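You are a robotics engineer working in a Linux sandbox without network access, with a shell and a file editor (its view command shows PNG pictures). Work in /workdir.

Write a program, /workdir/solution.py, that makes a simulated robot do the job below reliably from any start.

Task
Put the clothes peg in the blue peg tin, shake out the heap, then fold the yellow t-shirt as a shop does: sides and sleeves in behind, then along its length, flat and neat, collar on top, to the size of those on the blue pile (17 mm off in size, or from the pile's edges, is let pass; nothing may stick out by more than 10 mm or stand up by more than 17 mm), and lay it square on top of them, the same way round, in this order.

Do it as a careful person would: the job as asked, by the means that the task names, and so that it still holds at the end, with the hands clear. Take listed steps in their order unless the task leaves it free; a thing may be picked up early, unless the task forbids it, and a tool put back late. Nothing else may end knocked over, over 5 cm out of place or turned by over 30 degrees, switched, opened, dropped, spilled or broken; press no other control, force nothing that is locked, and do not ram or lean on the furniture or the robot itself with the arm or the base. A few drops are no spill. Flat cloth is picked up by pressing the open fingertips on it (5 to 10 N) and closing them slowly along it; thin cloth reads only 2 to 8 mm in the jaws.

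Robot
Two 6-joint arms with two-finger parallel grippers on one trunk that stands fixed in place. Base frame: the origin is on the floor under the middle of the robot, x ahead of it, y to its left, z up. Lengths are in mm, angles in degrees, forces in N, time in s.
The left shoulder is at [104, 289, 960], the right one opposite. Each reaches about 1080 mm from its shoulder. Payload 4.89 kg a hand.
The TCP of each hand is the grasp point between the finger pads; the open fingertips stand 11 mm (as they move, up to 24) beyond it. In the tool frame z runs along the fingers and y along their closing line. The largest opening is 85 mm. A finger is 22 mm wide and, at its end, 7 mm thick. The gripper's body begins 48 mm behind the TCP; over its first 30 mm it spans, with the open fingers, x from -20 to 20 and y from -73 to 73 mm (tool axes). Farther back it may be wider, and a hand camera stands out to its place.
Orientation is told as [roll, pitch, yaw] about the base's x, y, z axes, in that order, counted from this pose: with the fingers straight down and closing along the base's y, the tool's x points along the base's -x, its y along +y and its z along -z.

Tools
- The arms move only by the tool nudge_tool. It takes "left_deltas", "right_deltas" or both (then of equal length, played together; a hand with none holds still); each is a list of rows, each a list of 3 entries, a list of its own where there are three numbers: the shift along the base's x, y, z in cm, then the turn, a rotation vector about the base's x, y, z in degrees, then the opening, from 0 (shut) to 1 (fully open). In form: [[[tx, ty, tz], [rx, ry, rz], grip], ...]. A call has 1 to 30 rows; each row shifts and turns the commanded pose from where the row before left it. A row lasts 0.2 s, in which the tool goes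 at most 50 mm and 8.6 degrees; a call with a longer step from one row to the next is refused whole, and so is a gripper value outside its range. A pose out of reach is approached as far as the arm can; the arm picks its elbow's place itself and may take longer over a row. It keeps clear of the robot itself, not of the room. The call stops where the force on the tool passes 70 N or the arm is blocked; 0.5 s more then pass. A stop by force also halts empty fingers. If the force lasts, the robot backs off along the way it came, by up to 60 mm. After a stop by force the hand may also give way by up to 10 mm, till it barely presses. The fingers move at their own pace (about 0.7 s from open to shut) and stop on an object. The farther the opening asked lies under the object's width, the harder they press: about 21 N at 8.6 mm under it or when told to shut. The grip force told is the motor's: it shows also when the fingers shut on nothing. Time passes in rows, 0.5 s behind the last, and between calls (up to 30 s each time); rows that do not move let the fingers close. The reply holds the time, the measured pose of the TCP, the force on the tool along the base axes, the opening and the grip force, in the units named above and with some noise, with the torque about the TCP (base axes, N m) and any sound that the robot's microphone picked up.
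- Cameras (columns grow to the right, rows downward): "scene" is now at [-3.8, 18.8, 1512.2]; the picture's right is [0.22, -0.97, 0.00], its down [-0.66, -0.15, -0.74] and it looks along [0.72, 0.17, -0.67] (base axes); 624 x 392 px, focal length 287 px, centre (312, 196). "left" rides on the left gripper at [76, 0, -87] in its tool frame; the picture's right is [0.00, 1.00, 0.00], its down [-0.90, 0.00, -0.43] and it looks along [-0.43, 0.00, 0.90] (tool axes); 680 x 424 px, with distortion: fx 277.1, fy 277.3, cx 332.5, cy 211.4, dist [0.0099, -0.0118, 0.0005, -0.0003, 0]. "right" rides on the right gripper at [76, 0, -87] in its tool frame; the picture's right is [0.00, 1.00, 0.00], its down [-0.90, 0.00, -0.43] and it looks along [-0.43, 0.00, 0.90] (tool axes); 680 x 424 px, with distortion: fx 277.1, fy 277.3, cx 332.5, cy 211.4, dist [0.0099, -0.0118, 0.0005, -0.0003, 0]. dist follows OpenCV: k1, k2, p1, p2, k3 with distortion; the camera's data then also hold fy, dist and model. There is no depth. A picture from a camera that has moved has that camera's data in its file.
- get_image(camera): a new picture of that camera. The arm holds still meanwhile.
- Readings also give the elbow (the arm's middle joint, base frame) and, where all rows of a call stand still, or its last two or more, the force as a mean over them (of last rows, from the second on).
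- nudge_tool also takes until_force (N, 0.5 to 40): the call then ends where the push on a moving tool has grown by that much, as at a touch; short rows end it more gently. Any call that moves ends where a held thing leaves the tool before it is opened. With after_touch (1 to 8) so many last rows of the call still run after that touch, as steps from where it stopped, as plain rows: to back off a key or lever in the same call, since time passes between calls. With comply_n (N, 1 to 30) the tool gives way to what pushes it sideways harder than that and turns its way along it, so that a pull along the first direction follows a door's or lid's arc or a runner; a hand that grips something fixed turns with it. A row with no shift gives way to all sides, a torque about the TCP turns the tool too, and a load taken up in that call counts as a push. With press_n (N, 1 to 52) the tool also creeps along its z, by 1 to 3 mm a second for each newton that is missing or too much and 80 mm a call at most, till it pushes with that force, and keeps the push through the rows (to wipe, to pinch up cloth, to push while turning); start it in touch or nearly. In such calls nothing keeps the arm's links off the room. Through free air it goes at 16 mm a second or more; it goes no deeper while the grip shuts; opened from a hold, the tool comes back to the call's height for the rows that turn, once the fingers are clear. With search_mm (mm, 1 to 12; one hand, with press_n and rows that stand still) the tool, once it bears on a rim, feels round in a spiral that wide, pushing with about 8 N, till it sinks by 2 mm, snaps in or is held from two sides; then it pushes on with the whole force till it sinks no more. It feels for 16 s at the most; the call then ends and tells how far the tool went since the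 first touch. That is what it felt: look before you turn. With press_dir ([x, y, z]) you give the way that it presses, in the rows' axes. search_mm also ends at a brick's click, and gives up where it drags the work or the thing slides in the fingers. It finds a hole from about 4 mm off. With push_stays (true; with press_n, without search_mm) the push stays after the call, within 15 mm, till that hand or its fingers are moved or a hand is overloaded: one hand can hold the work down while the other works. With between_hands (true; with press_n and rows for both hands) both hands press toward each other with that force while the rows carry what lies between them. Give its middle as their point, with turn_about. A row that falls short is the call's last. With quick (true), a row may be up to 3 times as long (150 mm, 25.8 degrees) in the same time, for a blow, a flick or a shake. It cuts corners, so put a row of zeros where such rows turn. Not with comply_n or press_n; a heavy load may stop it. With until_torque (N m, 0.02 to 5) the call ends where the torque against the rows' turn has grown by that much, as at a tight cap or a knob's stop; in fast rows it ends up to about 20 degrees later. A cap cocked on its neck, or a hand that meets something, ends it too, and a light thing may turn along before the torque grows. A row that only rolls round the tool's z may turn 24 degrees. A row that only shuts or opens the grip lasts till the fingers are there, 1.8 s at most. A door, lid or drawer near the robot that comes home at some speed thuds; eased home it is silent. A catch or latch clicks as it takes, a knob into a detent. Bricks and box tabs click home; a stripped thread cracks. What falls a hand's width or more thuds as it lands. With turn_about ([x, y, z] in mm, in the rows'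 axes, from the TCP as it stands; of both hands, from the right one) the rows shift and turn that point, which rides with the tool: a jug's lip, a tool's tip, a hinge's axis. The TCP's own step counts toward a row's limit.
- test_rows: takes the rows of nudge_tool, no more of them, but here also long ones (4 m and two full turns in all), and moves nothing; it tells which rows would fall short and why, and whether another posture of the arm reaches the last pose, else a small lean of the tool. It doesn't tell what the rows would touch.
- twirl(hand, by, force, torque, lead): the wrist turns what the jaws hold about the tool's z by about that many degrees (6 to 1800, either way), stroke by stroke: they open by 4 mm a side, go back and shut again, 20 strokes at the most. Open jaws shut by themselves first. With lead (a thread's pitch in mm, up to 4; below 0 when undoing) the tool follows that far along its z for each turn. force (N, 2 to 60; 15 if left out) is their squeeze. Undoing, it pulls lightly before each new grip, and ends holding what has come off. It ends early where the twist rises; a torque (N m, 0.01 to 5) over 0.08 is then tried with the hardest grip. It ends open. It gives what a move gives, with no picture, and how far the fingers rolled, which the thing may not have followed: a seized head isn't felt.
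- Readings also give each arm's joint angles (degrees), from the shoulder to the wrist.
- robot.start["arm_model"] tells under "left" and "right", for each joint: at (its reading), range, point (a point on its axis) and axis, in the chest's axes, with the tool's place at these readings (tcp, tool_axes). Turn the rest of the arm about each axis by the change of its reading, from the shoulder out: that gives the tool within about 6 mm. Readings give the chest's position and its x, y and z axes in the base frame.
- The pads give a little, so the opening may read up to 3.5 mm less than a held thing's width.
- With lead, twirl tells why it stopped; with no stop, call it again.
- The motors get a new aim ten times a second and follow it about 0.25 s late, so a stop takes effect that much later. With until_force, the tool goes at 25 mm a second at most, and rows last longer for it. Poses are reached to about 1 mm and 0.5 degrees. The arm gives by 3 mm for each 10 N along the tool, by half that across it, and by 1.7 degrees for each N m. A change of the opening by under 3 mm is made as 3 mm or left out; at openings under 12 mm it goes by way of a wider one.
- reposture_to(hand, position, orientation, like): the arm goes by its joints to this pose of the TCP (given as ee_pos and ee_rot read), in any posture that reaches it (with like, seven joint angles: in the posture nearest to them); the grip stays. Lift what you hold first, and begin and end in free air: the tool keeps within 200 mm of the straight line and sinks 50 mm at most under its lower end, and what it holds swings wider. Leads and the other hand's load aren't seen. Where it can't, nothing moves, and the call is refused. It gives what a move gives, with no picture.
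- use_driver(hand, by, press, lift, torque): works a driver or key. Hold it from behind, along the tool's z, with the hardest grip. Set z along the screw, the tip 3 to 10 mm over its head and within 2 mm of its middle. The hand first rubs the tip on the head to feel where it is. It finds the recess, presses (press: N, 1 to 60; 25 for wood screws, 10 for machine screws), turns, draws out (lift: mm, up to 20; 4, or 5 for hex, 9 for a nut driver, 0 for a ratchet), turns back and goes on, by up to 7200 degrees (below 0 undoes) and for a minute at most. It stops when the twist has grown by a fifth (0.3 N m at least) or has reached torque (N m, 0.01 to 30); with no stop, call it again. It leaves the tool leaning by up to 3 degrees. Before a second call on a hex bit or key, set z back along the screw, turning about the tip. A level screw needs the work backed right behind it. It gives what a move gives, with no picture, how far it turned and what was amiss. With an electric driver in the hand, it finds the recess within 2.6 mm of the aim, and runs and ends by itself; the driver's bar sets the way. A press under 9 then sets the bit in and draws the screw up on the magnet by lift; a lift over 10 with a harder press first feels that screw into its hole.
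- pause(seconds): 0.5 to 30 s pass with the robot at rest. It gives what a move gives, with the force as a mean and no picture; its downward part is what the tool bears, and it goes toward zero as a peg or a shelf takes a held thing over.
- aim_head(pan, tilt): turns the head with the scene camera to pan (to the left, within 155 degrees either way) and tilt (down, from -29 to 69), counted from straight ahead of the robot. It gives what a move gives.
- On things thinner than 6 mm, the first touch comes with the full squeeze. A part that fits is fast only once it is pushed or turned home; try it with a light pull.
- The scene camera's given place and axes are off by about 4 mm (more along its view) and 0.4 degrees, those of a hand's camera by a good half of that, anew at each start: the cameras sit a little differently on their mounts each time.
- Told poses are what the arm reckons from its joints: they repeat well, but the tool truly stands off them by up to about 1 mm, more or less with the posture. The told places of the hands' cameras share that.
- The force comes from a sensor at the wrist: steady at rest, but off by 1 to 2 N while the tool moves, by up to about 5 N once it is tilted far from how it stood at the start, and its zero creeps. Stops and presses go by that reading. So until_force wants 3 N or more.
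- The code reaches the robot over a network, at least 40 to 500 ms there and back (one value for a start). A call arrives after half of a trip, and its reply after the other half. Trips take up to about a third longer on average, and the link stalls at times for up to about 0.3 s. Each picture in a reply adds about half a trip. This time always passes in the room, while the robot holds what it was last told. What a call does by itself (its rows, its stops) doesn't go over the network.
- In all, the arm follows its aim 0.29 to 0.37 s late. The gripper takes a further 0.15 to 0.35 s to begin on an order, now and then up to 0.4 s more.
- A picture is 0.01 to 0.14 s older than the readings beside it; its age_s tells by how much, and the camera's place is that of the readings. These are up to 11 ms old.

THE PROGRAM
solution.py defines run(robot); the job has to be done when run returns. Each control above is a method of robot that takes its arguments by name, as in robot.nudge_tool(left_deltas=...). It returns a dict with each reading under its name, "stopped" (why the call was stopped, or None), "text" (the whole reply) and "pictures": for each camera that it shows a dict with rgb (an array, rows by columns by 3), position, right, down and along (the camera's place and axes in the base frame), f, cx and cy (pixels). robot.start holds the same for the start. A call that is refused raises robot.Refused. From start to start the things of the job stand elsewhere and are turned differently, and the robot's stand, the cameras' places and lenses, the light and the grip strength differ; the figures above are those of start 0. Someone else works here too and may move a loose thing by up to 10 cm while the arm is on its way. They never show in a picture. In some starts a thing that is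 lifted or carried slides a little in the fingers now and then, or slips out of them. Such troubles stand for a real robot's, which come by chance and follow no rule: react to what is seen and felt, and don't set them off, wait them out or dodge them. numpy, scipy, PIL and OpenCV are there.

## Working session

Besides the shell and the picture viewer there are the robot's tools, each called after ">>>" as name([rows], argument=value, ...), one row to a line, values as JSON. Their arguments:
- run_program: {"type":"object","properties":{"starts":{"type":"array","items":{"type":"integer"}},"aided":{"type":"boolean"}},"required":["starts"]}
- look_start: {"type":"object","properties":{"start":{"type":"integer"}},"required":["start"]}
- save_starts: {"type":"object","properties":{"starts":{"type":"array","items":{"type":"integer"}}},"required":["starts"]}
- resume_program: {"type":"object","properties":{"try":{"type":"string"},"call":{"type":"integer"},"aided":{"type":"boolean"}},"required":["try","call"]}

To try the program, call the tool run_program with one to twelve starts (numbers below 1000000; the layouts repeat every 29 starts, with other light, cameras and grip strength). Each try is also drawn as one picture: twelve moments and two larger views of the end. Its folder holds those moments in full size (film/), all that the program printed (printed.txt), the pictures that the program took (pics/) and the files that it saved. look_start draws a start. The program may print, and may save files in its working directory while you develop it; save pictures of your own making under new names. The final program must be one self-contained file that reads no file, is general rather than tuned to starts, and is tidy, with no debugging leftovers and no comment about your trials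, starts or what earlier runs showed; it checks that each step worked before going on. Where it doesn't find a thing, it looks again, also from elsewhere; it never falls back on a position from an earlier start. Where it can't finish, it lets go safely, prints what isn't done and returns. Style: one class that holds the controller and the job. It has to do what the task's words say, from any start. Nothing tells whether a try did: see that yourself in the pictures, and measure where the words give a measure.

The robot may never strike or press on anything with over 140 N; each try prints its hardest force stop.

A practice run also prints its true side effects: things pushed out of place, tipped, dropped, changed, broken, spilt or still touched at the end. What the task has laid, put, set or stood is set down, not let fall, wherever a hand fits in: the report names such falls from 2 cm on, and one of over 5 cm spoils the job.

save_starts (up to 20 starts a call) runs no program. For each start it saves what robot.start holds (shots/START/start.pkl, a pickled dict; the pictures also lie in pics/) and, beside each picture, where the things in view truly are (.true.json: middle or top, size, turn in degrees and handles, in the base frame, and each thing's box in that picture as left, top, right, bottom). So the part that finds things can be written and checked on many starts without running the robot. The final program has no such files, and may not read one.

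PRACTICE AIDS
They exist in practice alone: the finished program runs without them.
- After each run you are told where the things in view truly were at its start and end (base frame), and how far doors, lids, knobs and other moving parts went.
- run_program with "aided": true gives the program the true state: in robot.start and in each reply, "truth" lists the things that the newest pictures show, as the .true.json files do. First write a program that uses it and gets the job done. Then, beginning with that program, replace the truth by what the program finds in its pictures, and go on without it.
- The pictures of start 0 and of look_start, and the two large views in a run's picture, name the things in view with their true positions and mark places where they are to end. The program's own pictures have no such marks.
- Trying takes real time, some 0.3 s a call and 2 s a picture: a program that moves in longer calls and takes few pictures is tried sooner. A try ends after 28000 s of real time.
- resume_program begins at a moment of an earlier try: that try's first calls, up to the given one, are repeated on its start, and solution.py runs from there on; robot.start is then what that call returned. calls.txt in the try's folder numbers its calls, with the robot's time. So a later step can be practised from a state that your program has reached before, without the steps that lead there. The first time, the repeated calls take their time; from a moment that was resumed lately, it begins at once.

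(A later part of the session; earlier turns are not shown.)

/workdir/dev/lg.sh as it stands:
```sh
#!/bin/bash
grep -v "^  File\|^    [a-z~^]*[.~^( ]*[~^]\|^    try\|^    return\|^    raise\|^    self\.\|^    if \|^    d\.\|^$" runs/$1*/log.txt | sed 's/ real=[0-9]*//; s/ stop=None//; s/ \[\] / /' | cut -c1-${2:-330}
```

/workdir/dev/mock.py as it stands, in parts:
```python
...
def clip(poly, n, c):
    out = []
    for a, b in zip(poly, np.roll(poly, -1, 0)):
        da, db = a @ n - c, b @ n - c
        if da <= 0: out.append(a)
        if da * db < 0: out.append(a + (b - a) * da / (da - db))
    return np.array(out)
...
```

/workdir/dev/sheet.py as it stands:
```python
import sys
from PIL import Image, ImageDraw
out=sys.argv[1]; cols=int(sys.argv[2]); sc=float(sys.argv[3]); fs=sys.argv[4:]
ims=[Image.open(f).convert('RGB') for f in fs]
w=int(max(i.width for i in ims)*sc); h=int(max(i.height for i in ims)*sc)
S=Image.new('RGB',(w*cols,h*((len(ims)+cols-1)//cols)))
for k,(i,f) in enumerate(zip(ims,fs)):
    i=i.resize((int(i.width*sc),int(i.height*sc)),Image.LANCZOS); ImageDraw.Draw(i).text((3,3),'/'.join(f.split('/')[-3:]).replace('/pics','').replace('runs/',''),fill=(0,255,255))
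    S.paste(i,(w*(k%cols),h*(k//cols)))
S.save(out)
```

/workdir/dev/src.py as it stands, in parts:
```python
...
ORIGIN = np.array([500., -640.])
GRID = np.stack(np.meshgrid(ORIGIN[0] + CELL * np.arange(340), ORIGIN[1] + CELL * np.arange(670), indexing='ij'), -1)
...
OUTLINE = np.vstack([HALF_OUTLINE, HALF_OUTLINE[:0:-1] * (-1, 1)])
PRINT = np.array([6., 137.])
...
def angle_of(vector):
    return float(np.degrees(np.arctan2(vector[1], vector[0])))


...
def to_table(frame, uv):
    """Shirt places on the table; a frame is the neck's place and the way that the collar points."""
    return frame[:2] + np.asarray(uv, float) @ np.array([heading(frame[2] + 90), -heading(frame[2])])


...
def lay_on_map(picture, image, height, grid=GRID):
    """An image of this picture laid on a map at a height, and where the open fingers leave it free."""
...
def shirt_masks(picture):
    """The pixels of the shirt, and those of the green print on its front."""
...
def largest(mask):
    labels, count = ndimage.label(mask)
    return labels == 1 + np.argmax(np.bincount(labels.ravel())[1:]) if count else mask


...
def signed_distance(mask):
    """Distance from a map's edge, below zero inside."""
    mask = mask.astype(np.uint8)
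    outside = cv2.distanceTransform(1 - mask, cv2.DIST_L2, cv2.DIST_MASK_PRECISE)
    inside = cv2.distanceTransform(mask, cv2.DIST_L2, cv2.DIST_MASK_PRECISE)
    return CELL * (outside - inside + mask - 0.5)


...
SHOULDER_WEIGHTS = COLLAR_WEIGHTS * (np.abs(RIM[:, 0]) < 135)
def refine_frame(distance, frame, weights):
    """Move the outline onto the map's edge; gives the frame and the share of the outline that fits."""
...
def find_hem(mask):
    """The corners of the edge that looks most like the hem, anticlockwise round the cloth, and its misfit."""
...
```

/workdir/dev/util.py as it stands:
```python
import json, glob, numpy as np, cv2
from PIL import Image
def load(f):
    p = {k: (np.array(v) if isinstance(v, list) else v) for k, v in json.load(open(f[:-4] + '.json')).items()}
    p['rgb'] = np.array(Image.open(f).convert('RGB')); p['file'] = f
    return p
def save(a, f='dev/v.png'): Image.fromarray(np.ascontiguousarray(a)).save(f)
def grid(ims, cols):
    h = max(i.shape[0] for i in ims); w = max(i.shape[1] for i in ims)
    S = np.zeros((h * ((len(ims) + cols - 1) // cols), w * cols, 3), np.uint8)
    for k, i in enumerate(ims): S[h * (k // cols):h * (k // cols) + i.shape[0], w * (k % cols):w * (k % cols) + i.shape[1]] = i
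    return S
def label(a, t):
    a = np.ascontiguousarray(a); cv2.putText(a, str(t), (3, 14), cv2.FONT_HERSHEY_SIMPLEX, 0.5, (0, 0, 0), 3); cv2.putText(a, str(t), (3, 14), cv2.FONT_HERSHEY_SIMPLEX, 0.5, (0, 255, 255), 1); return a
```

```bash
cd /workdir; grep -E "^n=|EXPECT|RELIEF|==|TRUTH" runs/036_start2/log.txt | tail -32 | sed 's/F\[[^]]*\]//g; s/stop=None//; s/{.camera.*.top_z./top/' | cut -c1-230; ls runs/036_start2/pics/*.png | tail -22 | xargs -n1 basename | tr '\n' ' '
```

```text
== fold_length ['#', [539.1, 34.0, 180.7]] {} t=211
n=4 t=216.4 real=10 rows=[18, 18] []  L [502.3, 113.1, 731.9]  o=85.1 R [505.1, -38.0, 735.0]  o=85.1 
n=5 t=219.5 real=19 rows=[11, 11] []  L [581.8, 111.1, 794.1]  o=85.1 R [582.7, -37.3, 793.3]  o=85.1 
n=6 t=221.7 real=35 rows=[7, 7] []  L [561.3, 112.2, 761.5]  o=2.5 R [562.1, -38.6, 762.4]  o=3.6 
n=7 t=227.5 real=81 rows=[25, 25] []  L [910.3, 118.5, 791.2]  o=2.5 R [907.6, -29.5, 790.4]  o=3.2 
n=8 t=230.8 real=98 rows=[10, 10] []  L [970.1, 122.4, 837.8]  o=25.3 R [967.3, -32.7, 837.0]  o=25.3 
n=9 t=234.3 real=101 rows=[14] []  L [717.6, 188.5, 1014.1]  o=85.1 R [967.2, -32.9, 837.0]  o=25.3 
== find_pile [] {} t=234
n=10 t=238.2 real=106 rows=[15] []  L [717.8, 188.4, 1014.2]  o=85.1 R [760.6, -298.7, 1074.4]  o=84.7 
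    TRUTH 11 top: 778.0, 'own_corners': [[923.0, 102.0, 751.0], [901.0, 9.0, 745.0], [862.0, 70.0, 746.0], [797.0, 95.0, 756.0]], 'lies_open': 0.31, 'neck': [949.0, 63.0, 742.0]}
== see_packet [0.0, 14.0] {'left': [720, 190, 250], 'right': [700, -50, 250]} t=238
n=12 t=240.3 real=110 rows=[6, 6] []  L [717.8, 188.5, 1014.1]  o=85.1 R [697.3, -49.5, 1014.2]  o=84.7 
    EXPECT the folded shirt is off in size [11.5, -0.78]
    EXPECT the folded shirt is not neat [4.48, -0.93, -7.32]
== lay_on_pile ['#', [957.1, 39.1, -0.2], 228.22] {} t=240
n=15 t=243.1 real=120 rows=[8, 8] []  L [876.0, 125.8, 769.0]  o=46.4 R [873.8, -50.5, 768.6]  o=46.0 
n=16 t=246.2 real=157 rows=[12, 12] ['press_n', 'press_dir']  L [876.5, 111.3, 769.1]  o=7.2 R [873.9, -35.4, 768.9]  o=7.6 
    TRUTH 17 top: 780.0, 'own_corners': [[922.0, 97.0, 750.0], [901.0, 8.0, 746.0], [862.0, 65.0, 747.0], [800.0, 93.0, 754.0]], 'lies_open': 0.26, 'neck': [948.0, 59.0, 742.0]}
n=19 t=249.8 real=208 rows=[13, 13] []  L [719.6, 109.1, 977.7]  o=6.8 R [718.4, -32.3, 977.5]  o=6.8 
n=22 t=257.0 real=287 rows=[30, 30] []  L [860.1, -228.3, 816.2]  o=6.8 R [852.8, -371.5, 817.4]  o=6.8 
    TRUTH 23 top: 845.0, 'own_corners': [[924.0, -254.0, 797.0], [907.0, -343.0, 788.0], [866.0, -278.0, 787.0], [798.0, -245.0, 790.0]], 'lies_open': 0.26, 'neck': [945.0, -280.0, 811.0]}
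    TRUTH 24 top: 845.0, 'own_corners': [[924.0, -254.0, 797.0], [907.0, -343.0, 788.0], [866.0, -278.0, 787.0], [798.0, -245.0, 790.0]], 'lies_open': 0.26, 'neck': [946.0, -280.0, 811.0]}
n=25 t=260.0 real=336 rows=[8, 8] []  L [862.0, -195.6, 871.5]  o=25.6 R [851.3, -404.8, 872.2]  o=26.0 
n=26 t=263.3 real=341 rows=[13] []  L [689.7, 308.7, 1131.2]  o=85.1 R [851.1, -404.7, 872.6]  o=26.0 
== see_packet [-3.65, 54.0] {'right': [764.42, -299.15, 310]} t=263
n=27 t=265.3 real=344 rows=[6] []  L [690.1, 308.2, 1131.1]  o=85.1 R [760.6, -299.3, 1071.3]  o=85.1 
    TRUTH 28 top: 817.0, 'own_corners': [[926.0, -257.0, 793.0], [907.0, -343.0, 788.0], [865.0, -279.0, 787.0], [798.0, -244.0, 791.0]], 'lies_open': 0.3, 'neck': [946.0, -284.0, 784.0]}
    EXPECT the folded shirt is off in size [8.5, 2.15]
    EXPECT the folded shirt is not neat [5.12, 1.82, -5.48]
n=29 t=266.6 real=347 rows=[2] []  L [689.8, 308.5, 1131.3]  o=85.1 R [800.0, -354.2, 1033.2]  o=85.1 
n=31 t=268.0 real=349 rows=[3] []  L [689.9, 308.4, 1131.1]  o=85.1 R [800.5, -244.1, 1032.8]  o=85.1 
    RELIEF med 13 rise 15 sure 0.62
128_left.png 129_right.png 139_right.png 141_left.png 142_right.png 145_left.png 146_right.png 149_left.png 150_right.png 152_left.png 153_right.png 158_right.png 160_right.png 162_right.png 
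```

```bash
cd /workdir && python dev/sheet.py dev/v.png 3 0.85 runs/036_start2/pics/{142_right,145_left,146_right,149_left,150_right,152_left,153_right,158_right,160_right}.png
```

```text
(no output)
```

View /workdir/dev/v.png

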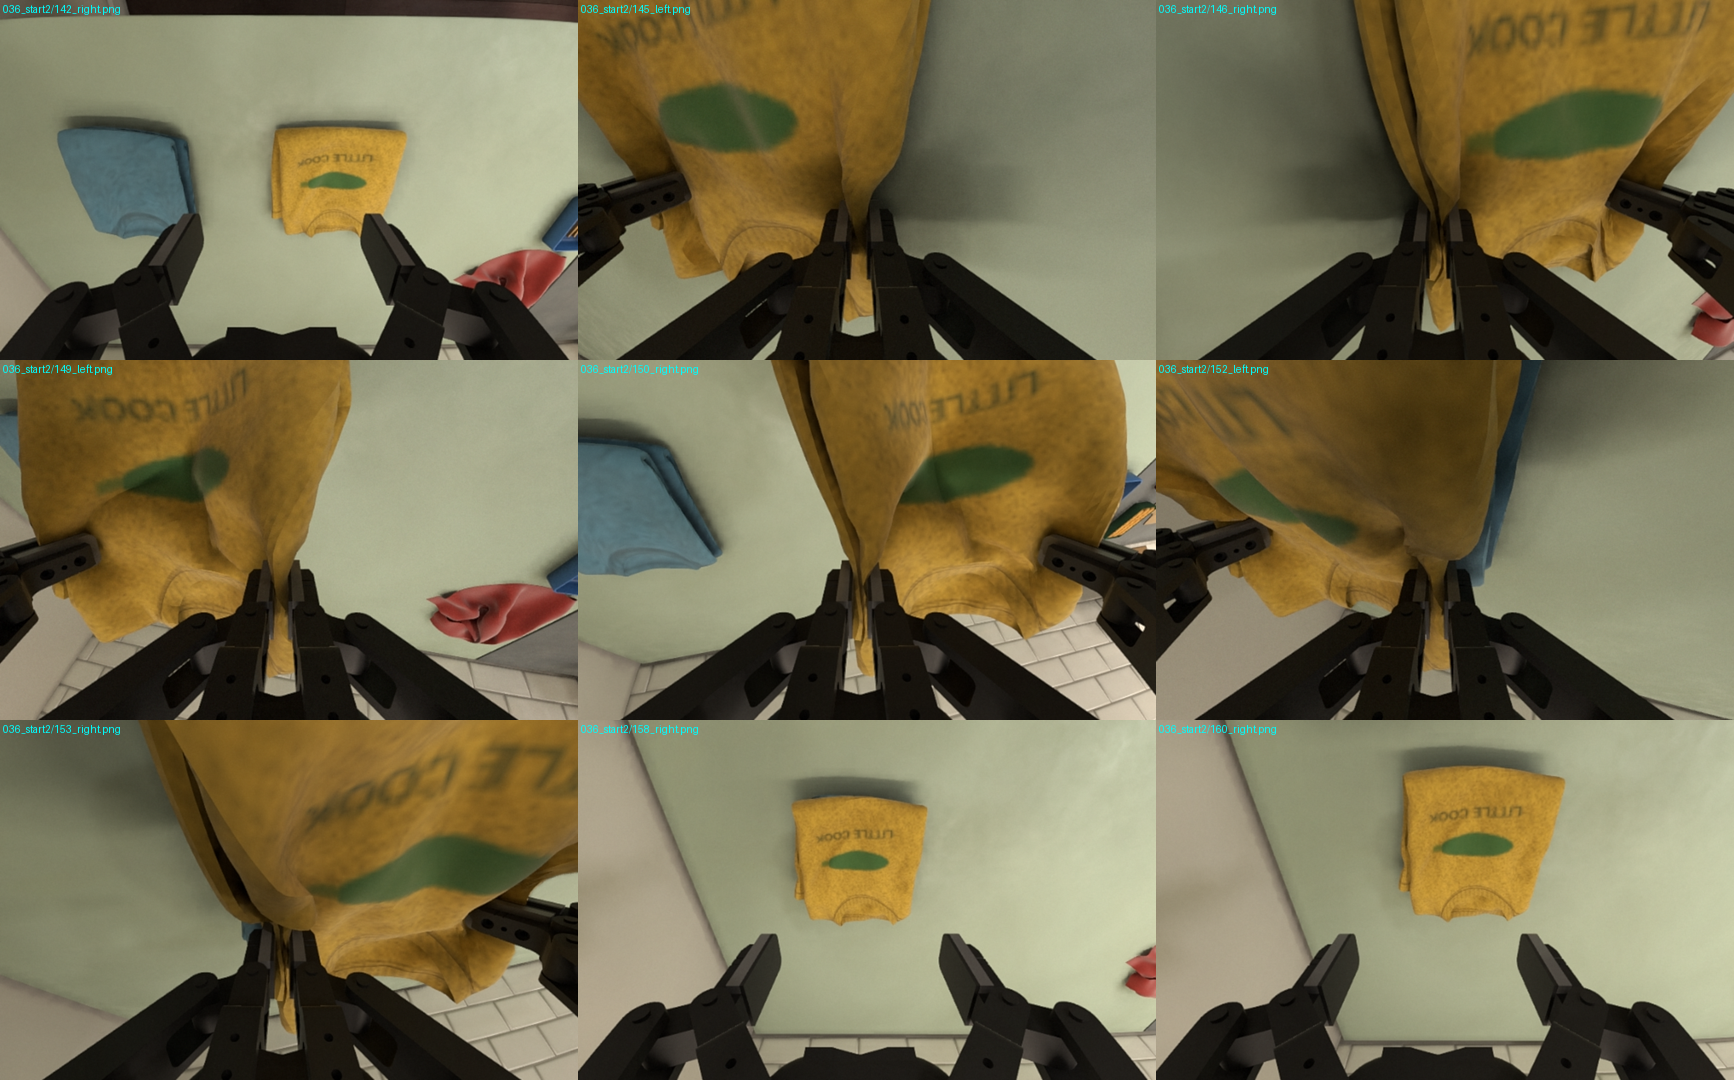

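```bash
cd /workdir && cat > dev/t32.py <<'E'
import sys,re; sys.path.insert(0,'/workdir')
exec(open('dev/util.py').read()); exec(open('dev/src.py').read())
rows=[]
for a in sys.argv[2:]:
    s, n = a.split('/')
    z=np.load(f'runs/{sys.argv[1]}_start{s}/look_{int(n):03d}.npz'); cloth, motif = z['cloth'], z['motif']
    im=z['im'].astype(np.float32); im=np.clip(im*min(2.2,200/np.median(im[cloth][:,0])),0,255).astype(np.uint8); im[~cloth]//=2
    im = cv2.resize(im, None, fx=1.4, fy=1.4, interpolation=cv2.INTER_CUBIC)
    corners, misfit = find_hem(cloth)
    middle = GRID[largest(motif)].mean(0); angle = angle_of(middle - corners.mean(0))
    guess = np.array([*to_table(np.array([*middle, angle]), -PRINT), angle])
    frame, score = refine_frame(signed_distance(cloth), guess, SHOULDER_WEIGHTS)
    px = lambda p: np.round((np.asarray(p) - ORIGIN) / 2 * 1.4)[..., ::-1].astype(np.int32)
    cv2.polylines(im, [px(to_table(frame, OUTLINE))], True, (255, 0, 0), 1)
    cv2.polylines(im, [px(to_table(guess, OUTLINE))], True, (0, 255, 255), 1)
    cv2.circle(im, tuple(px(to_table(frame, (-103, 50))).tolist()), 3, (0, 0, 255), -1)
    rows.append(label(np.ascontiguousarray(im[35:385, 385:765][::-1, ::-1]), f'{a} {score:.2f}'))
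save(grid(rows,4))
E
python dev/t32.py 035 33/66 38/79 38/106 29/141 36/124 36/138 37/66 41/205 30/53 40/133 29/78 41/84
```

```text
(no output)
```

View /workdir/dev/v.png

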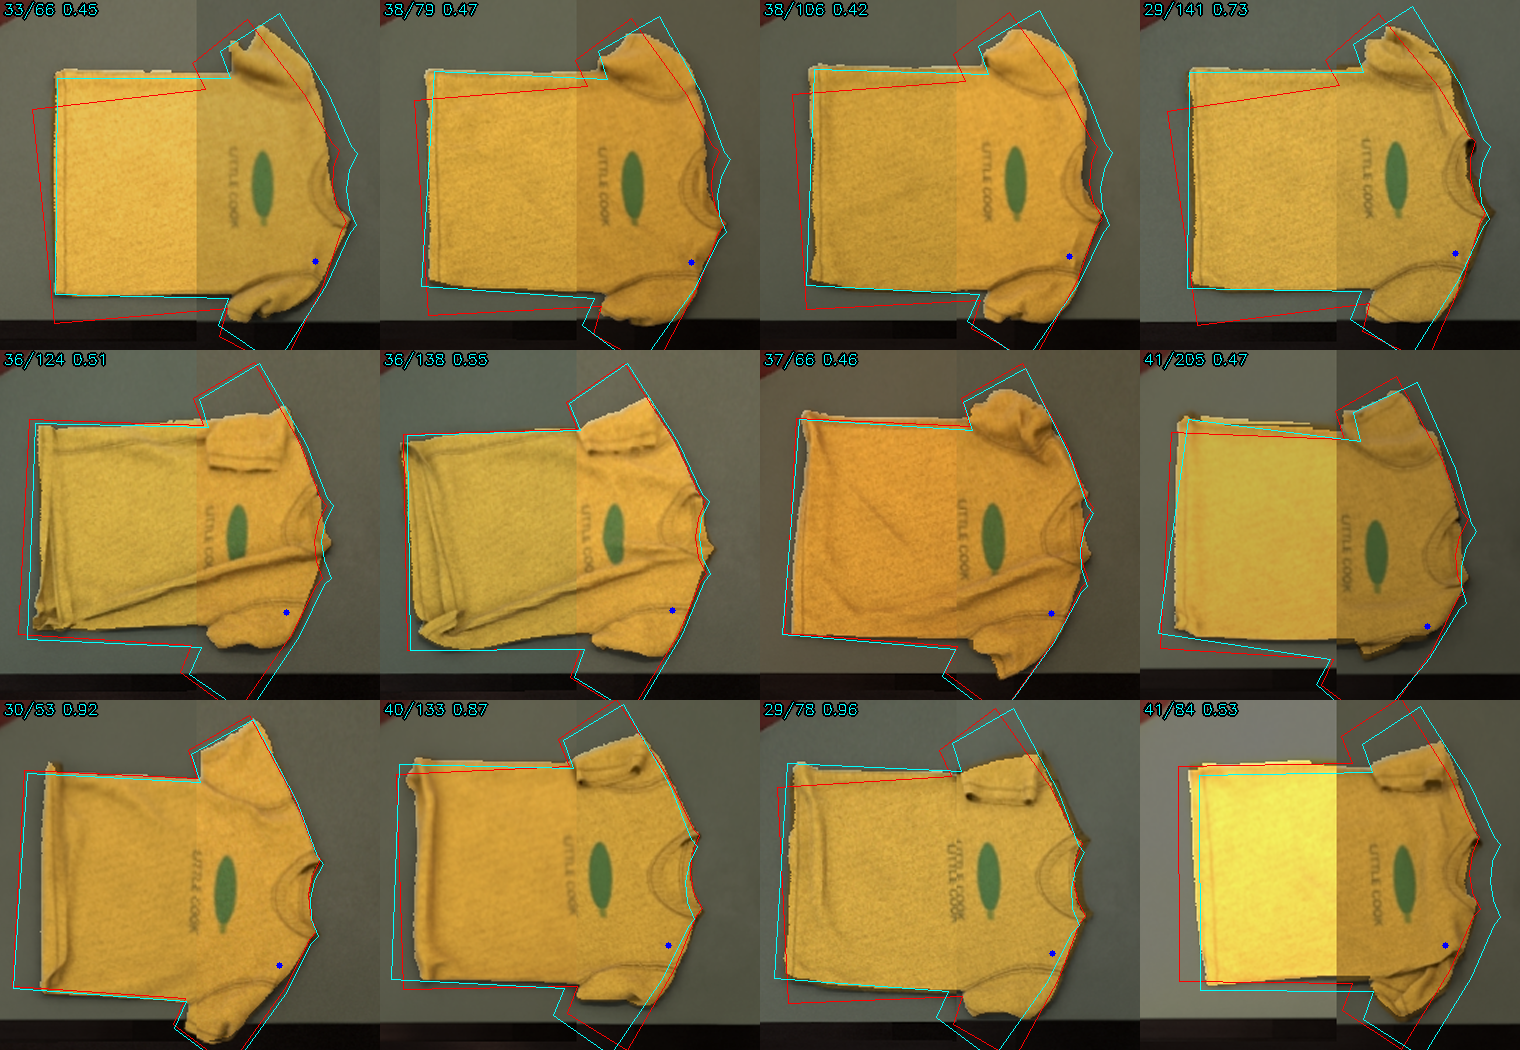

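```bash
cd /workdir && cat > dev/t33.py <<'E'
import sys,re; sys.path.insert(0,'/workdir')
exec(open('dev/util.py').read()); exec(open('dev/src.py').read())
import json
from PIL import Image
rows=[]
for a in sys.argv[2:]:
    s, n = a.split('/'); n = int(n)
    for f in sorted(glob.glob(f'runs/{sys.argv[1]}_start{s}/pics/*_left.png')):
        if abs(int(f.split('/')[-1][:3]) - n) <= 2:
            im = np.array(Image.open(f).convert('RGB')); m = shirt_masks(dict(rgb=im))[0]
            cs = cv2.findContours(cv2.resize(m.astype(np.uint8), None, fx=2, fy=2, interpolation=cv2.INTER_NEAREST), cv2.RETR_EXTERNAL, cv2.CHAIN_APPROX_NONE)[0]
            big = cv2.resize(im, None, fx=2, fy=2, interpolation=cv2.INTER_CUBIC); cv2.drawContours(big, cs, -1, (255, 0, 0), 1)
            rows.append(label(np.ascontiguousarray(big[230:630, 130:560][::-1, ::-1]), a))
save(grid(rows,4))
E
python dev/t33.py 035 52/207 37/113 35/106 30/100 40/180 41/130 33/112 38/165
```

```text
(no output)
```

View /workdir/dev/v.png

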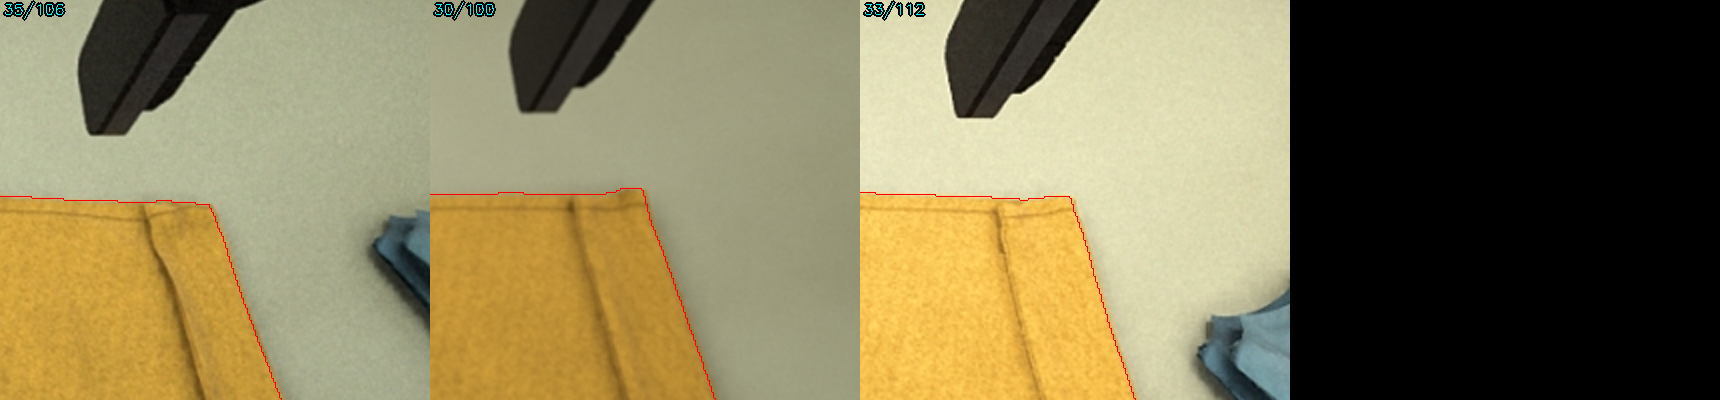

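```bash
cd /workdir && cat > dev/t33.py <<'E'
import sys,re; sys.path.insert(0,'/workdir')
exec(open('dev/util.py').read()); exec(open('dev/src.py').read())
import json
from PIL import Image
rows=[]
for s in sys.argv[2:]:
    for f in sorted(glob.glob(f'runs/{sys.argv[1]}_start{s}/pics/*_left.png')):
        j = json.load(open(f[:-4] + '.json'))
        if np.linalg.norm(np.array(j['position']) - (632, 190, 1092)) < 25:
            im = np.array(Image.open(f).convert('RGB')); m = shirt_masks(dict(rgb=im))[0]
            cs = cv2.findContours(cv2.resize(m.astype(np.uint8), None, fx=2, fy=2, interpolation=cv2.INTER_NEAREST), cv2.RETR_EXTERNAL, cv2.CHAIN_APPROX_NONE)[0]
            big = cv2.resize(im, None, fx=2, fy=2, interpolation=cv2.INTER_CUBIC); cv2.drawContours(big, cs, -1, (255, 0, 0), 1)
            rows.append(label(np.ascontiguousarray(big[230:630, 190:620][::-1, ::-1]), s))
save(grid(rows,4))
E
python dev/t33.py 035 52 37 35 30 40 41 33 38
```

```text
(no output)
```

View /workdir/dev/v.png

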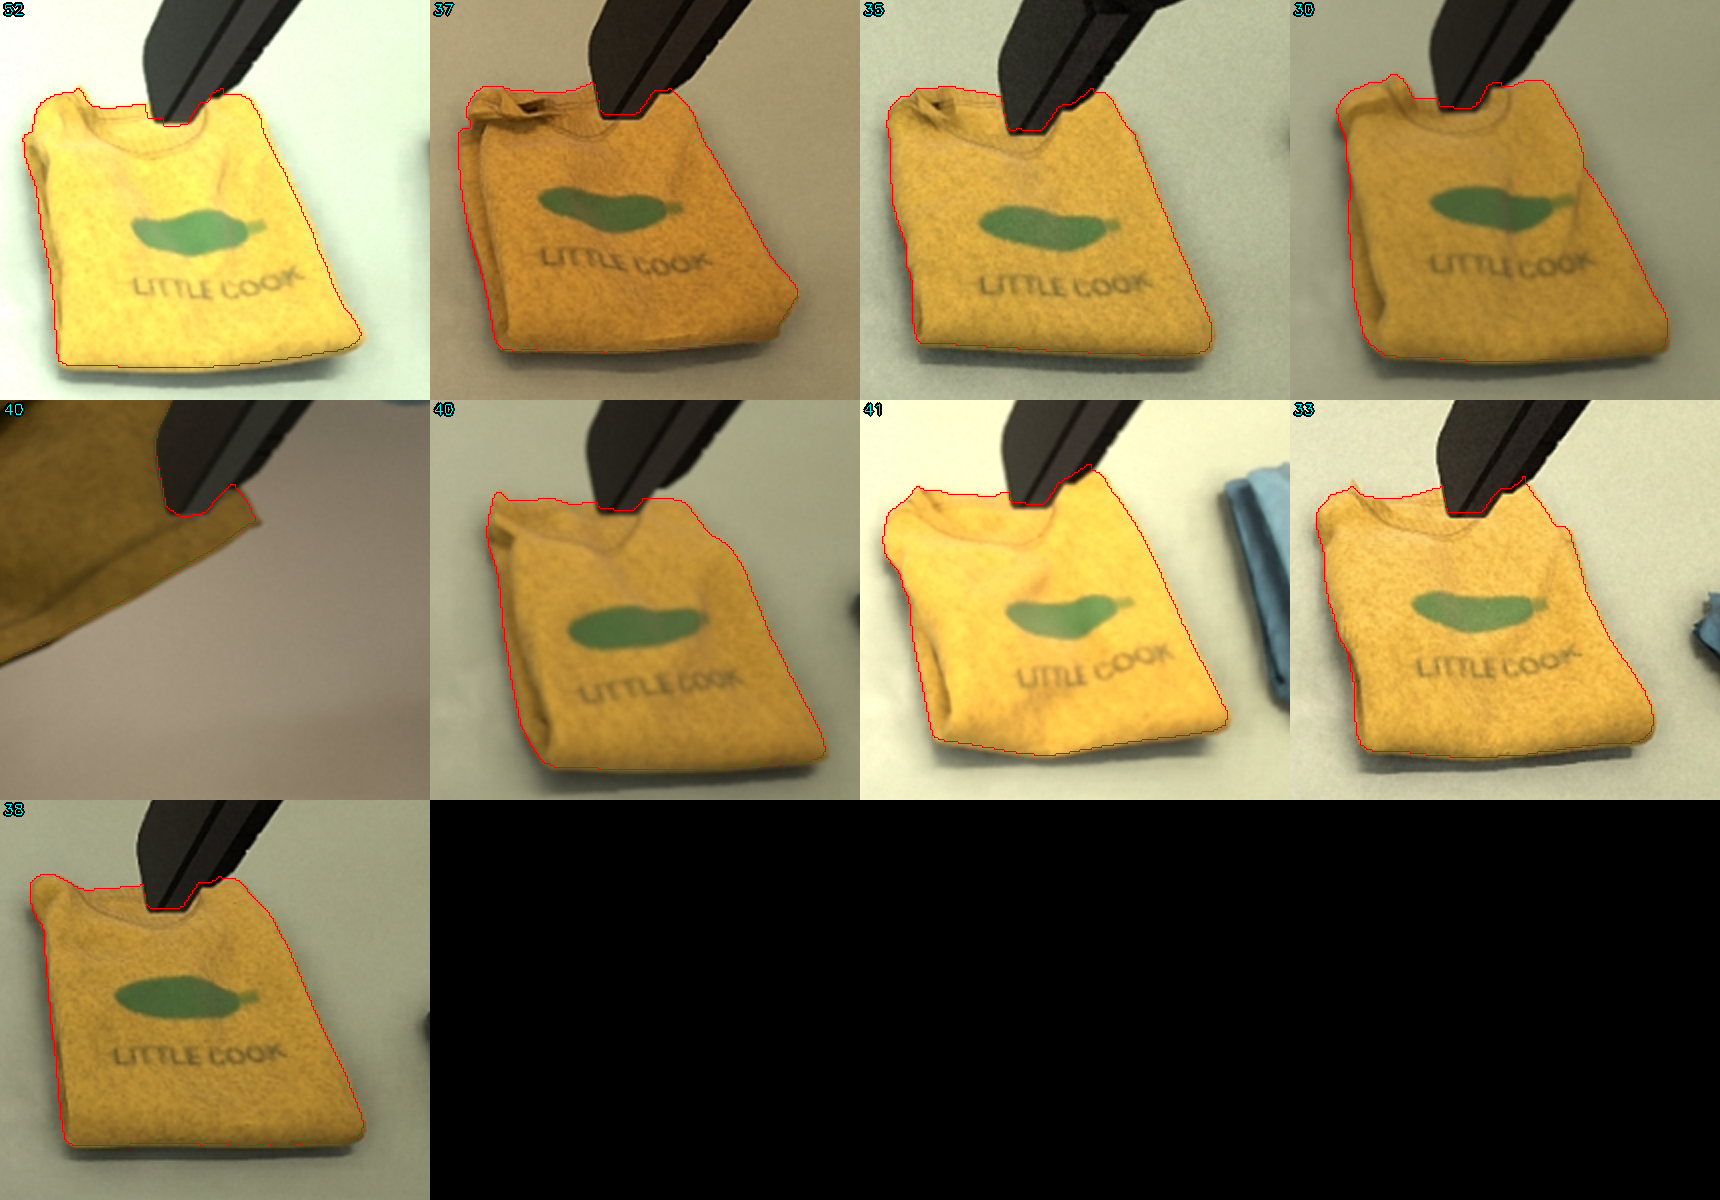

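```bash
cd /workdir && cat > dev/t34.py <<'E'
import sys,re; sys.path.insert(0,'/workdir')
exec(open('dev/util.py').read()); exec(open('dev/src.py').read())
import json
from PIL import Image
for d in sorted(glob.glob('runs/03[25]_start*')):
    out = []
    for cam in ('left', 'right', 'scene'):
        worst = []; tabs = []
        for f in sorted(glob.glob(f'{d}/pics/*_{cam}.png'))[3::3]:
            im = np.array(Image.open(f).convert('RGB')); m, mo = shirt_masks(dict(rgb=im))
            if m.sum() < 1500: continue
            core = ndimage.binary_erosion(ndimage.binary_fill_holes(m), iterations=2) & ~ndimage.binary_dilation(mo, iterations=3)
            p = cv2.GaussianBlur(im, (0, 0), .7).astype(float) + 1
            c = p[core]
            worst.append([np.percentile(c[:, 2] / c[:, 0], 99), np.percentile(c[:, 1] / c[:, 0], 99), (c[:, 0] > 250).mean()])
            ring = p[ndimage.binary_dilation(m, iterations=14) & ~ndimage.binary_dilation(m, iterations=8)]
            ring = ring[ring[:, 0] > 200]
            if len(ring) > 100: tabs.append(np.percentile(ring[:, 2] / ring[:, 0], 10))
        out.append('%s %s tab %.2f' % (cam[0], np.max(worst, 0).round(2) if worst else '', min(tabs, default=9)))
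    print(d[5:], *out)
E
python dev/t34.py
```

```text
032_start1 l [0.43 0.81 0.02] tab 9.00 r [0.42 0.82 0.  ] tab 0.83 s [0.46 0.92 0.  ] tab 9.00
032_start10 l [0.4  0.83 0.  ] tab 9.00 r [0.41 0.83 0.  ] tab 0.91 s [0.42 0.8  0.  ] tab 9.00
032_start15 l [0.42 0.81 0.  ] tab 0.81 r [0.42 0.85 0.  ] tab 0.84 s [0.43 0.83 0.  ] tab 9.00
032_start17 l [0.51 0.9  0.  ] tab 0.92 r [0.4 0.8 0. ] tab 0.78 s [0.37 0.72 0.  ] tab 0.65
032_start18 l [0.5  0.85 0.01] tab 0.82 r [0.44 0.82 0.  ] tab 0.86 s [0.45 0.91 0.  ] tab 0.82
032_start19 l [0.43 0.82 0.12] tab 0.75 r [0.42 0.8  0.  ] tab 0.77 s [0.45 0.92 0.  ] tab 9.00
032_start20 l [0.47 0.83 0.01] tab 0.81 r [0.46 0.9  0.  ] tab 1.00 s [0.45 0.94 0.62] tab 0.85
032_start22 l [0.39 0.78 0.  ] tab 9.00 r [0.44 0.82 0.  ] tab 9.00 s [0.46 0.8  0.  ] tab 9.00
032_start23 l [0.42 0.84 0.  ] tab 9.00 r [0.45 0.83 0.  ] tab 0.84 s [0.4  0.79 0.  ] tab 9.00
032_start25 l [0.41 0.81 0.  ] tab 9.00 r [0.42 0.8  0.  ] tab 9.00 s [0.41 0.8  0.  ] tab 9.00
032_start27 l [0.41 0.85 0.  ] tab 0.76 r [0.45 0.84 0.  ] tab 0.80 s [0.4  0.79 0.  ] tab 0.75
032_start3 l [0.49 0.85 0.  ] tab 0.84 r [0.43 0.84 0.  ] tab 0.85 s [0.44 0.82 0.  ] tab 0.82
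035_start29 l [0.43 0.82 0.  ] tab 9.00 r [0.46 0.83 0.  ] tab 9.00 s [0.4 0.8 0. ] tab 9.00
035_start30 l [0.43 0.81 0.  ] tab 9.00 r [0.41 0.8  0.  ] tab 9.00 s [0.45 0.9  0.  ] tab 9.00
035_start33 l [0.45 0.83 0.5 ] tab 0.77 r [0.44 0.85 0.  ] tab 0.83 s [0.45 0.86 0.15] tab 0.87
035_start34 l [0.42 0.77 0.  ] tab 9.00 r [0.43 0.81 0.  ] tab 9.00 s [0.59 0.89 0.  ] tab 9.00
035_start35 l [0.43 0.81 0.  ] tab 0.85 r [0.42 0.81 0.  ] tab 9.00 s [0.43 0.81 0.  ] tab 9.00
035_start36 l [0.47 0.86 0.  ] tab 0.86 r [0.43 0.79 0.  ] tab 0.78 s [0.41 0.8  0.  ] tab 0.78
035_start37 l [0.4  0.75 0.  ] tab 0.71 r [0.39 0.78 0.  ] tab 9.00 s [0.47 0.97 0.  ] tab 9.00
035_start38 l [0.41 0.81 0.  ] tab 9.00 r [0.41 0.78 0.  ] tab 9.00 s [0.4 0.8 0. ] tab 9.00
035_start40 l [0.42 0.81 0.  ] tab 9.00 r [0.41 0.81 0.  ] tab 9.00 s [0.38 0.76 0.  ] tab 9.00
035_start41 l [0.45 0.97 0.92] tab 0.76 r [0.43 0.8  0.  ] tab 9.00 s [0.49 0.91 0.  ] tab 9.00
035_start44 l [0.43 0.81 0.  ] tab 9.00 r [0.42 0.81 0.  ] tab 9.00 s [0.42 0.83 0.  ] tab 9.00
035_start52 l [0.52 0.98 0.88] tab 0.59 r [0.43 0.8  0.3 ] tab 0.78 s [0.43 0.81 0.  ] tab 9.00
```

```bash
cd /workdir && for s in 41 52 34 37 40; do echo "--- $s"; sed '/== find_pile/q' runs/035_start$s/log.txt | grep -vE "TRUTH" | sed 's/ R \[.*//; s/real=[0-9]* //; s/F\[[^]]*\]//' | grep -E "see_peg|==|until|o=[0-9]\.|o=1[0-9]\.|ERROR" | cut -c1-150; done
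```

```text
--- 41
== stow_peg [] {} t=0
    see_peg_and_tin -> [None, [[921.0, 540.0], 89.0, 123.0, 180.0]]
    see_peg_and_tin -> [None, [[920.0, 538.0], 93.0, 125.0, 180.0]]
    see_peg_and_tin -> [None, [[917.0, 540.0], 89.0, 135.0, 180.0]]
    see_peg_and_tin -> [[[835.8, 449.4], 17.18, 69.13, 154.8], [[919.0, 534.0], 101.0, 127.0, 0.0]]
== take_peg [[[835.8, 449.4], 17.18, 69.13, 154.8]] {} t=10
    see_peg_and_tin -> [[[842.9, 126.9], 29.91, 88.19, 125.84], [[917.0, 538.0], 89.0, 131.0, -0.0]]
    see_peg_and_tin -> [None, None]
    see_peg_and_tin -> [None, [[921.0, 540.0], 89.0, 123.0, 180.0]]
    see_peg_and_tin -> [None, [[920.0, 539.0], 91.0, 125.0, 180.0]]
    see_peg_and_tin -> [None, [[917.0, 540.0], 89.0, 135.0, 180.0]]
    see_peg_and_tin -> [[[836.1, 448.2], 17.18, 69.23, 154.8], [[919.0, 532.0], 101.0, 127.0, 180.0]]
== take_peg [[[836.1, 448.2], 17.18, 69.23, 154.8]] {} t=25
    see_peg_and_tin -> [[[834.7, 450.6], 14.4, 69.64, 156.04], [[917.0, 538.0], 89.0, 131.0, -0.0]]
n=24 t=31.2 rows=[8] ['until_force'] stop=stopped in row 7 (left hand): the force on the tool changed by as much as was asked; the commanded pose now 
n=25 t=32.6 rows=[2] [] stop=None L [834.9, 451.3, 768.1]  o=14.5
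== set_peg_down [[[919.0, 532.0], 101.0, 127.0, 180.0]] {} t=32
n=26 t=34.7 rows=[6] [] stop=None L [919.1, 532.3, 874.0]  o=14.5
n=27 t=35.9 rows=[2] [] stop=None L [919.0, 532.3, 809.1]  o=14.5
n=28 t=38.8 rows=[12] ['until_force'] stop=stopped in row 11 (left hand): the force on the tool changed by as much as was asked; the commanded pose no
    see_peg_and_tin -> [[[921.0, 532.0], 13.0, 67.0, 180.0], [[921.0, 539.0], 91.0, 123.0, 180.0]]
== find_pile [] {} t=43
--- 52
== stow_peg [] {} t=0
    see_peg_and_tin -> [None, [[919.0, 541.0], 91.0, 123.0, 180.0]]
    see_peg_and_tin -> [None, [[919.0, 540.0], 93.0, 127.0, 180.0]]
    see_peg_and_tin -> [[[581.0, 288.0], 15.0, 77.0, 90.0], [[915.0, 541.0], 91.0, 135.0, 180.0]]
== take_peg [[[581.0, 288.0], 15.0, 77.0, 90.0]] {} t=5
    see_peg_and_tin -> [None, None]
    see_peg_and_tin -> [None, [[920.0, 541.0], 91.0, 125.0, 180.0]]
    see_peg_and_tin -> [None, [[919.0, 540.0], 93.0, 127.0, 180.0]]
    see_peg_and_tin -> [[[907.6, 446.2], 13.52, 66.29, 153.43], [[916.0, 541.0], 91.0, 137.0, 180.0]]
== take_peg [[[907.6, 446.2], 13.52, 66.29, 153.43]] {} t=16
    see_peg_and_tin -> [[[911.4, 444.8], 16.21, 72.55, 153.43], [[921.0, 541.0], 91.0, 123.0, 180.0]]
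n=18 t=22.5 rows=[8] ['until_force'] stop=stopped in row 7 (left hand): the force on the tool changed by as much as was asked; the commanded pose now 
n=19 t=24.2 rows=[2] [] stop=None L [910.2, 445.6, 767.4]  o=0.0
    see_peg_and_tin -> [[[935.0, 393.2], 15.51, 70.03, 168.69], [[918.0, 541.0], 91.0, 125.0, 0.0]]
== take_peg [[[935.0, 393.2], 15.51, 70.03, 168.69]] {} t=27
    see_peg_and_tin -> [[[935.8, 391.8], 15.51, 73.56, 168.69], [[920.0, 538.0], 105.0, 121.0, 180.0]]
n=26 t=32.7 rows=[8] ['until_force'] stop=stopped in row 7 (left hand): the force on the tool changed by as much as was asked; the commanded pose now 
n=27 t=34.3 rows=[2] [] stop=None L [936.0, 391.7, 768.0]  o=14.3
== set_peg_down [[[918.0, 541.0], 91.0, 125.0, 0.0]] {} t=34
n=28 t=36.4 rows=[6] [] stop=None L [917.5, 540.9, 873.8]  o=14.3
n=29 t=37.5 rows=[2] [] stop=None L [917.6, 540.9, 808.6]  o=14.3
n=30 t=40.5 rows=[12] ['until_force'] stop=stopped in row 12 (left hand): the force on the tool changed by as much as was asked; the commanded pose no
    see_peg_and_tin -> [[[918.0, 542.0], 13.0, 65.0, 180.0], [[920.0, 541.0], 91.0, 125.0, 180.0]]
== find_pile [] {} t=44
--- 34
== stow_peg [] {} t=0
    see_peg_and_tin -> [[[926.8, 383.6], 17.93, 71.3, 12.8], [[918.0, 541.0], 91.0, 125.0, 180.0]]
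== take_peg [[[926.8, 383.6], 17.93, 71.3, 12.8]] {} t=2
    see_peg_and_tin -> [[[929.5, 382.9], 16.52, 75.22, 14.04], [[920.0, 539.0], 111.0, 121.0, 180.0]]
n=6 t=8.7 rows=[8] ['until_force'] stop=stopped in row 4 (left hand): the force on the tool changed by as much as was asked; the commanded pose now li
    see_peg_and_tin -> [[[890.9, 345.2], 18.46, 70.37, 14.04], [[918.0, 541.0], 91.0, 125.0, 180.0]]
== take_peg [[[890.9, 345.2], 18.46, 70.37, 14.04]] {} t=11
    see_peg_and_tin -> [[[893.1, 344.8], 16.52, 74.25, 14.04], [[907.0, 538.0], 99.0, 121.0, 90.0]]
n=12 t=18.0 rows=[8] ['until_force'] stop=stopped in row 7 (left hand): the force on the tool changed by as much as was asked; the commanded pose now 
n=13 t=19.9 rows=[2] [] stop=None L [893.2, 344.3, 767.8]  o=14.4
== set_peg_down [[[918.0, 541.0], 91.0, 125.0, 180.0]] {} t=19
n=14 t=23.1 rows=[7] [] stop=None L [918.3, 539.3, 873.5]  o=14.4
n=15 t=25.3 rows=[2] [] stop=None L [918.1, 540.5, 808.9]  o=14.4
n=16 t=28.4 rows=[12] ['until_force'] stop=stopped in row 12 (left hand): the force on the tool changed by as much as was asked; the commanded pose no
    see_peg_and_tin -> [[[917.0, 542.0], 13.0, 67.0, 180.0], [[918.0, 541.0], 91.0, 125.0, -0.0]]
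== find_pile [] {} t=32
--- 37
== stow_peg [] {} t=0
    see_peg_and_tin -> [[[895.6, 411.4], 16.04, 71.34, 165.96], [[916.0, 537.0], 91.0, 125.0, 180.0]]
== take_peg [[[895.6, 411.4], 16.04, 71.34, 165.96]] {} t=3
    see_peg_and_tin -> [[[898.6, 413.1], 16.29, 74.96, 162.9], [[919.0, 537.0], 99.0, 127.0, 180.0]]
n=6 t=12.8 rows=[8] ['until_force'] stop=stopped in row 7 (left hand): the force on the tool changed by as much as was asked; the commanded pose now l
n=7 t=14.8 rows=[2] [] stop=None L [898.2, 413.0, 767.5]  o=14.4
== set_peg_down [[[916.0, 537.0], 91.0, 125.0, 180.0]] {} t=14
n=8 t=17.1 rows=[5] [] stop=None L [915.4, 536.7, 873.7]  o=14.4
n=9 t=18.7 rows=[2] [] stop=None L [916.0, 536.8, 809.2]  o=14.4
n=10 t=22.0 rows=[12] ['until_force'] stop=stopped in row 12 (left hand): the force on the tool changed by as much as was asked; the commanded pose no
    see_peg_and_tin -> [[[914.0, 534.0], 13.0, 69.0, 0.0], [[916.0, 537.0], 91.0, 125.0, 180.0]]
== find_pile [] {} t=26
--- 40
== stow_peg [] {} t=0
    see_peg_and_tin -> [[[784.2, 455.9], 16.23, 69.71, 21.8], [[917.0, 540.0], 93.0, 127.0, 180.0]]
== take_peg [[[784.2, 455.9], 16.23, 69.71, 21.8]] {} t=3
    see_peg_and_tin -> [[[787.1, 455.2], 16.49, 75.84, 23.2], None]
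n=6 t=12.0 rows=[8] ['until_force'] stop=stopped in row 7 (left hand): the force on the tool changed by as much as was asked; the commanded pose now l
n=7 t=13.9 rows=[2] [] stop=None L [787.1, 455.3, 767.7]  o=14.3
== set_peg_down [[[917.0, 540.0], 93.0, 127.0, 180.0]] {} t=13
n=8 t=16.2 rows=[6] [] stop=None L [916.9, 539.8, 874.3]  o=14.3
n=9 t=17.8 rows=[2] [] stop=None L [916.9, 539.3, 809.0]  o=14.3
n=10 t=21.0 rows=[12] ['until_force'] stop=stopped in row 12 (left hand): the force on the tool changed by as much as was asked; the commanded pose no
    see_peg_and_tin -> [[[915.0, 540.0], 13.0, 67.0, 180.0], [[918.0, 540.0], 93.0, 125.0, 180.0]]
== find_pile [] {} t=26
```

```bash
cd /workdir && cat > dev/t35.py <<'E'
import sys,re; sys.path.insert(0,'/workdir')
exec(open('dev/util.py').read()); exec(open('dev/src.py').read())
import json
from PIL import Image
def loadpic(f):
    j = json.load(open(f[:-4] + '.json')); j = {k: np.array(v) if isinstance(v, list) else v for k, v in j.items()}
    j['rgb'] = np.array(Image.open(f).convert('RGB')); return j
if __name__ == '__main__':
  rows=[]
  for s, peg in ((41, (834, 451)), (52, (912, 443)), (33, (878, 439)), (37, (900, 415))):
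    for f in sorted(glob.glob(f'runs/035_start{s}/pics/*_left.png'))[1:3]:
        p = loadpic(f); im, seen = lay_on_map(p, cv2.GaussianBlur(p['rgb'], (0, 0), 0.6), 748.)
        on_table = seen & (np.abs(GRID[..., 1]) < 600) & (GRID[..., 0] > 620)
        near = np.linalg.norm(GRID - peg, axis=-1) < 4
        print(s, f[-12:], 'table', np.median(im[on_table], 0), 'peg', np.median(im[near], 0))
        rows.append(label(cv2.resize(im[100:280, 470:640][::-1, ::-1].astype(np.uint8), None, fx=2.2, fy=2.2, interpolation=cv2.INTER_CUBIC), str(s)))
  save(grid(rows,4))
E
python dev/t35.py
```

```text
41 002_left.png table [254.15039 254.      209.76562] peg [252.71094 227.375   172.73438]
41 005_left.png table [250.6875  247.15039 202.     ] peg [250.98828 224.23242 169.63867]
52 002_left.png table [253.21875 254.53125 237.     ] peg [254.69092 253.29492 231.58789]
52 004_left.png table [246.      254.28125 227.5625 ] peg [252.3877  243.03906 197.10938]
33 002_left.png table [216.375   213.53125 175.84375] peg [243.354   218.26855 185.6665 ]
33 004_left.png table [235.19531 232.4414  192.48438] peg [252.66406 229.49121 192.59375]
37 002_left.png table [186.58594 169.71875 129.     ] peg [205.79688 157.30664 105.7124 ]
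37 005_left.png table [177.00488 161.375   122.03125] peg [209.62207 156.54102 109.64746]
```

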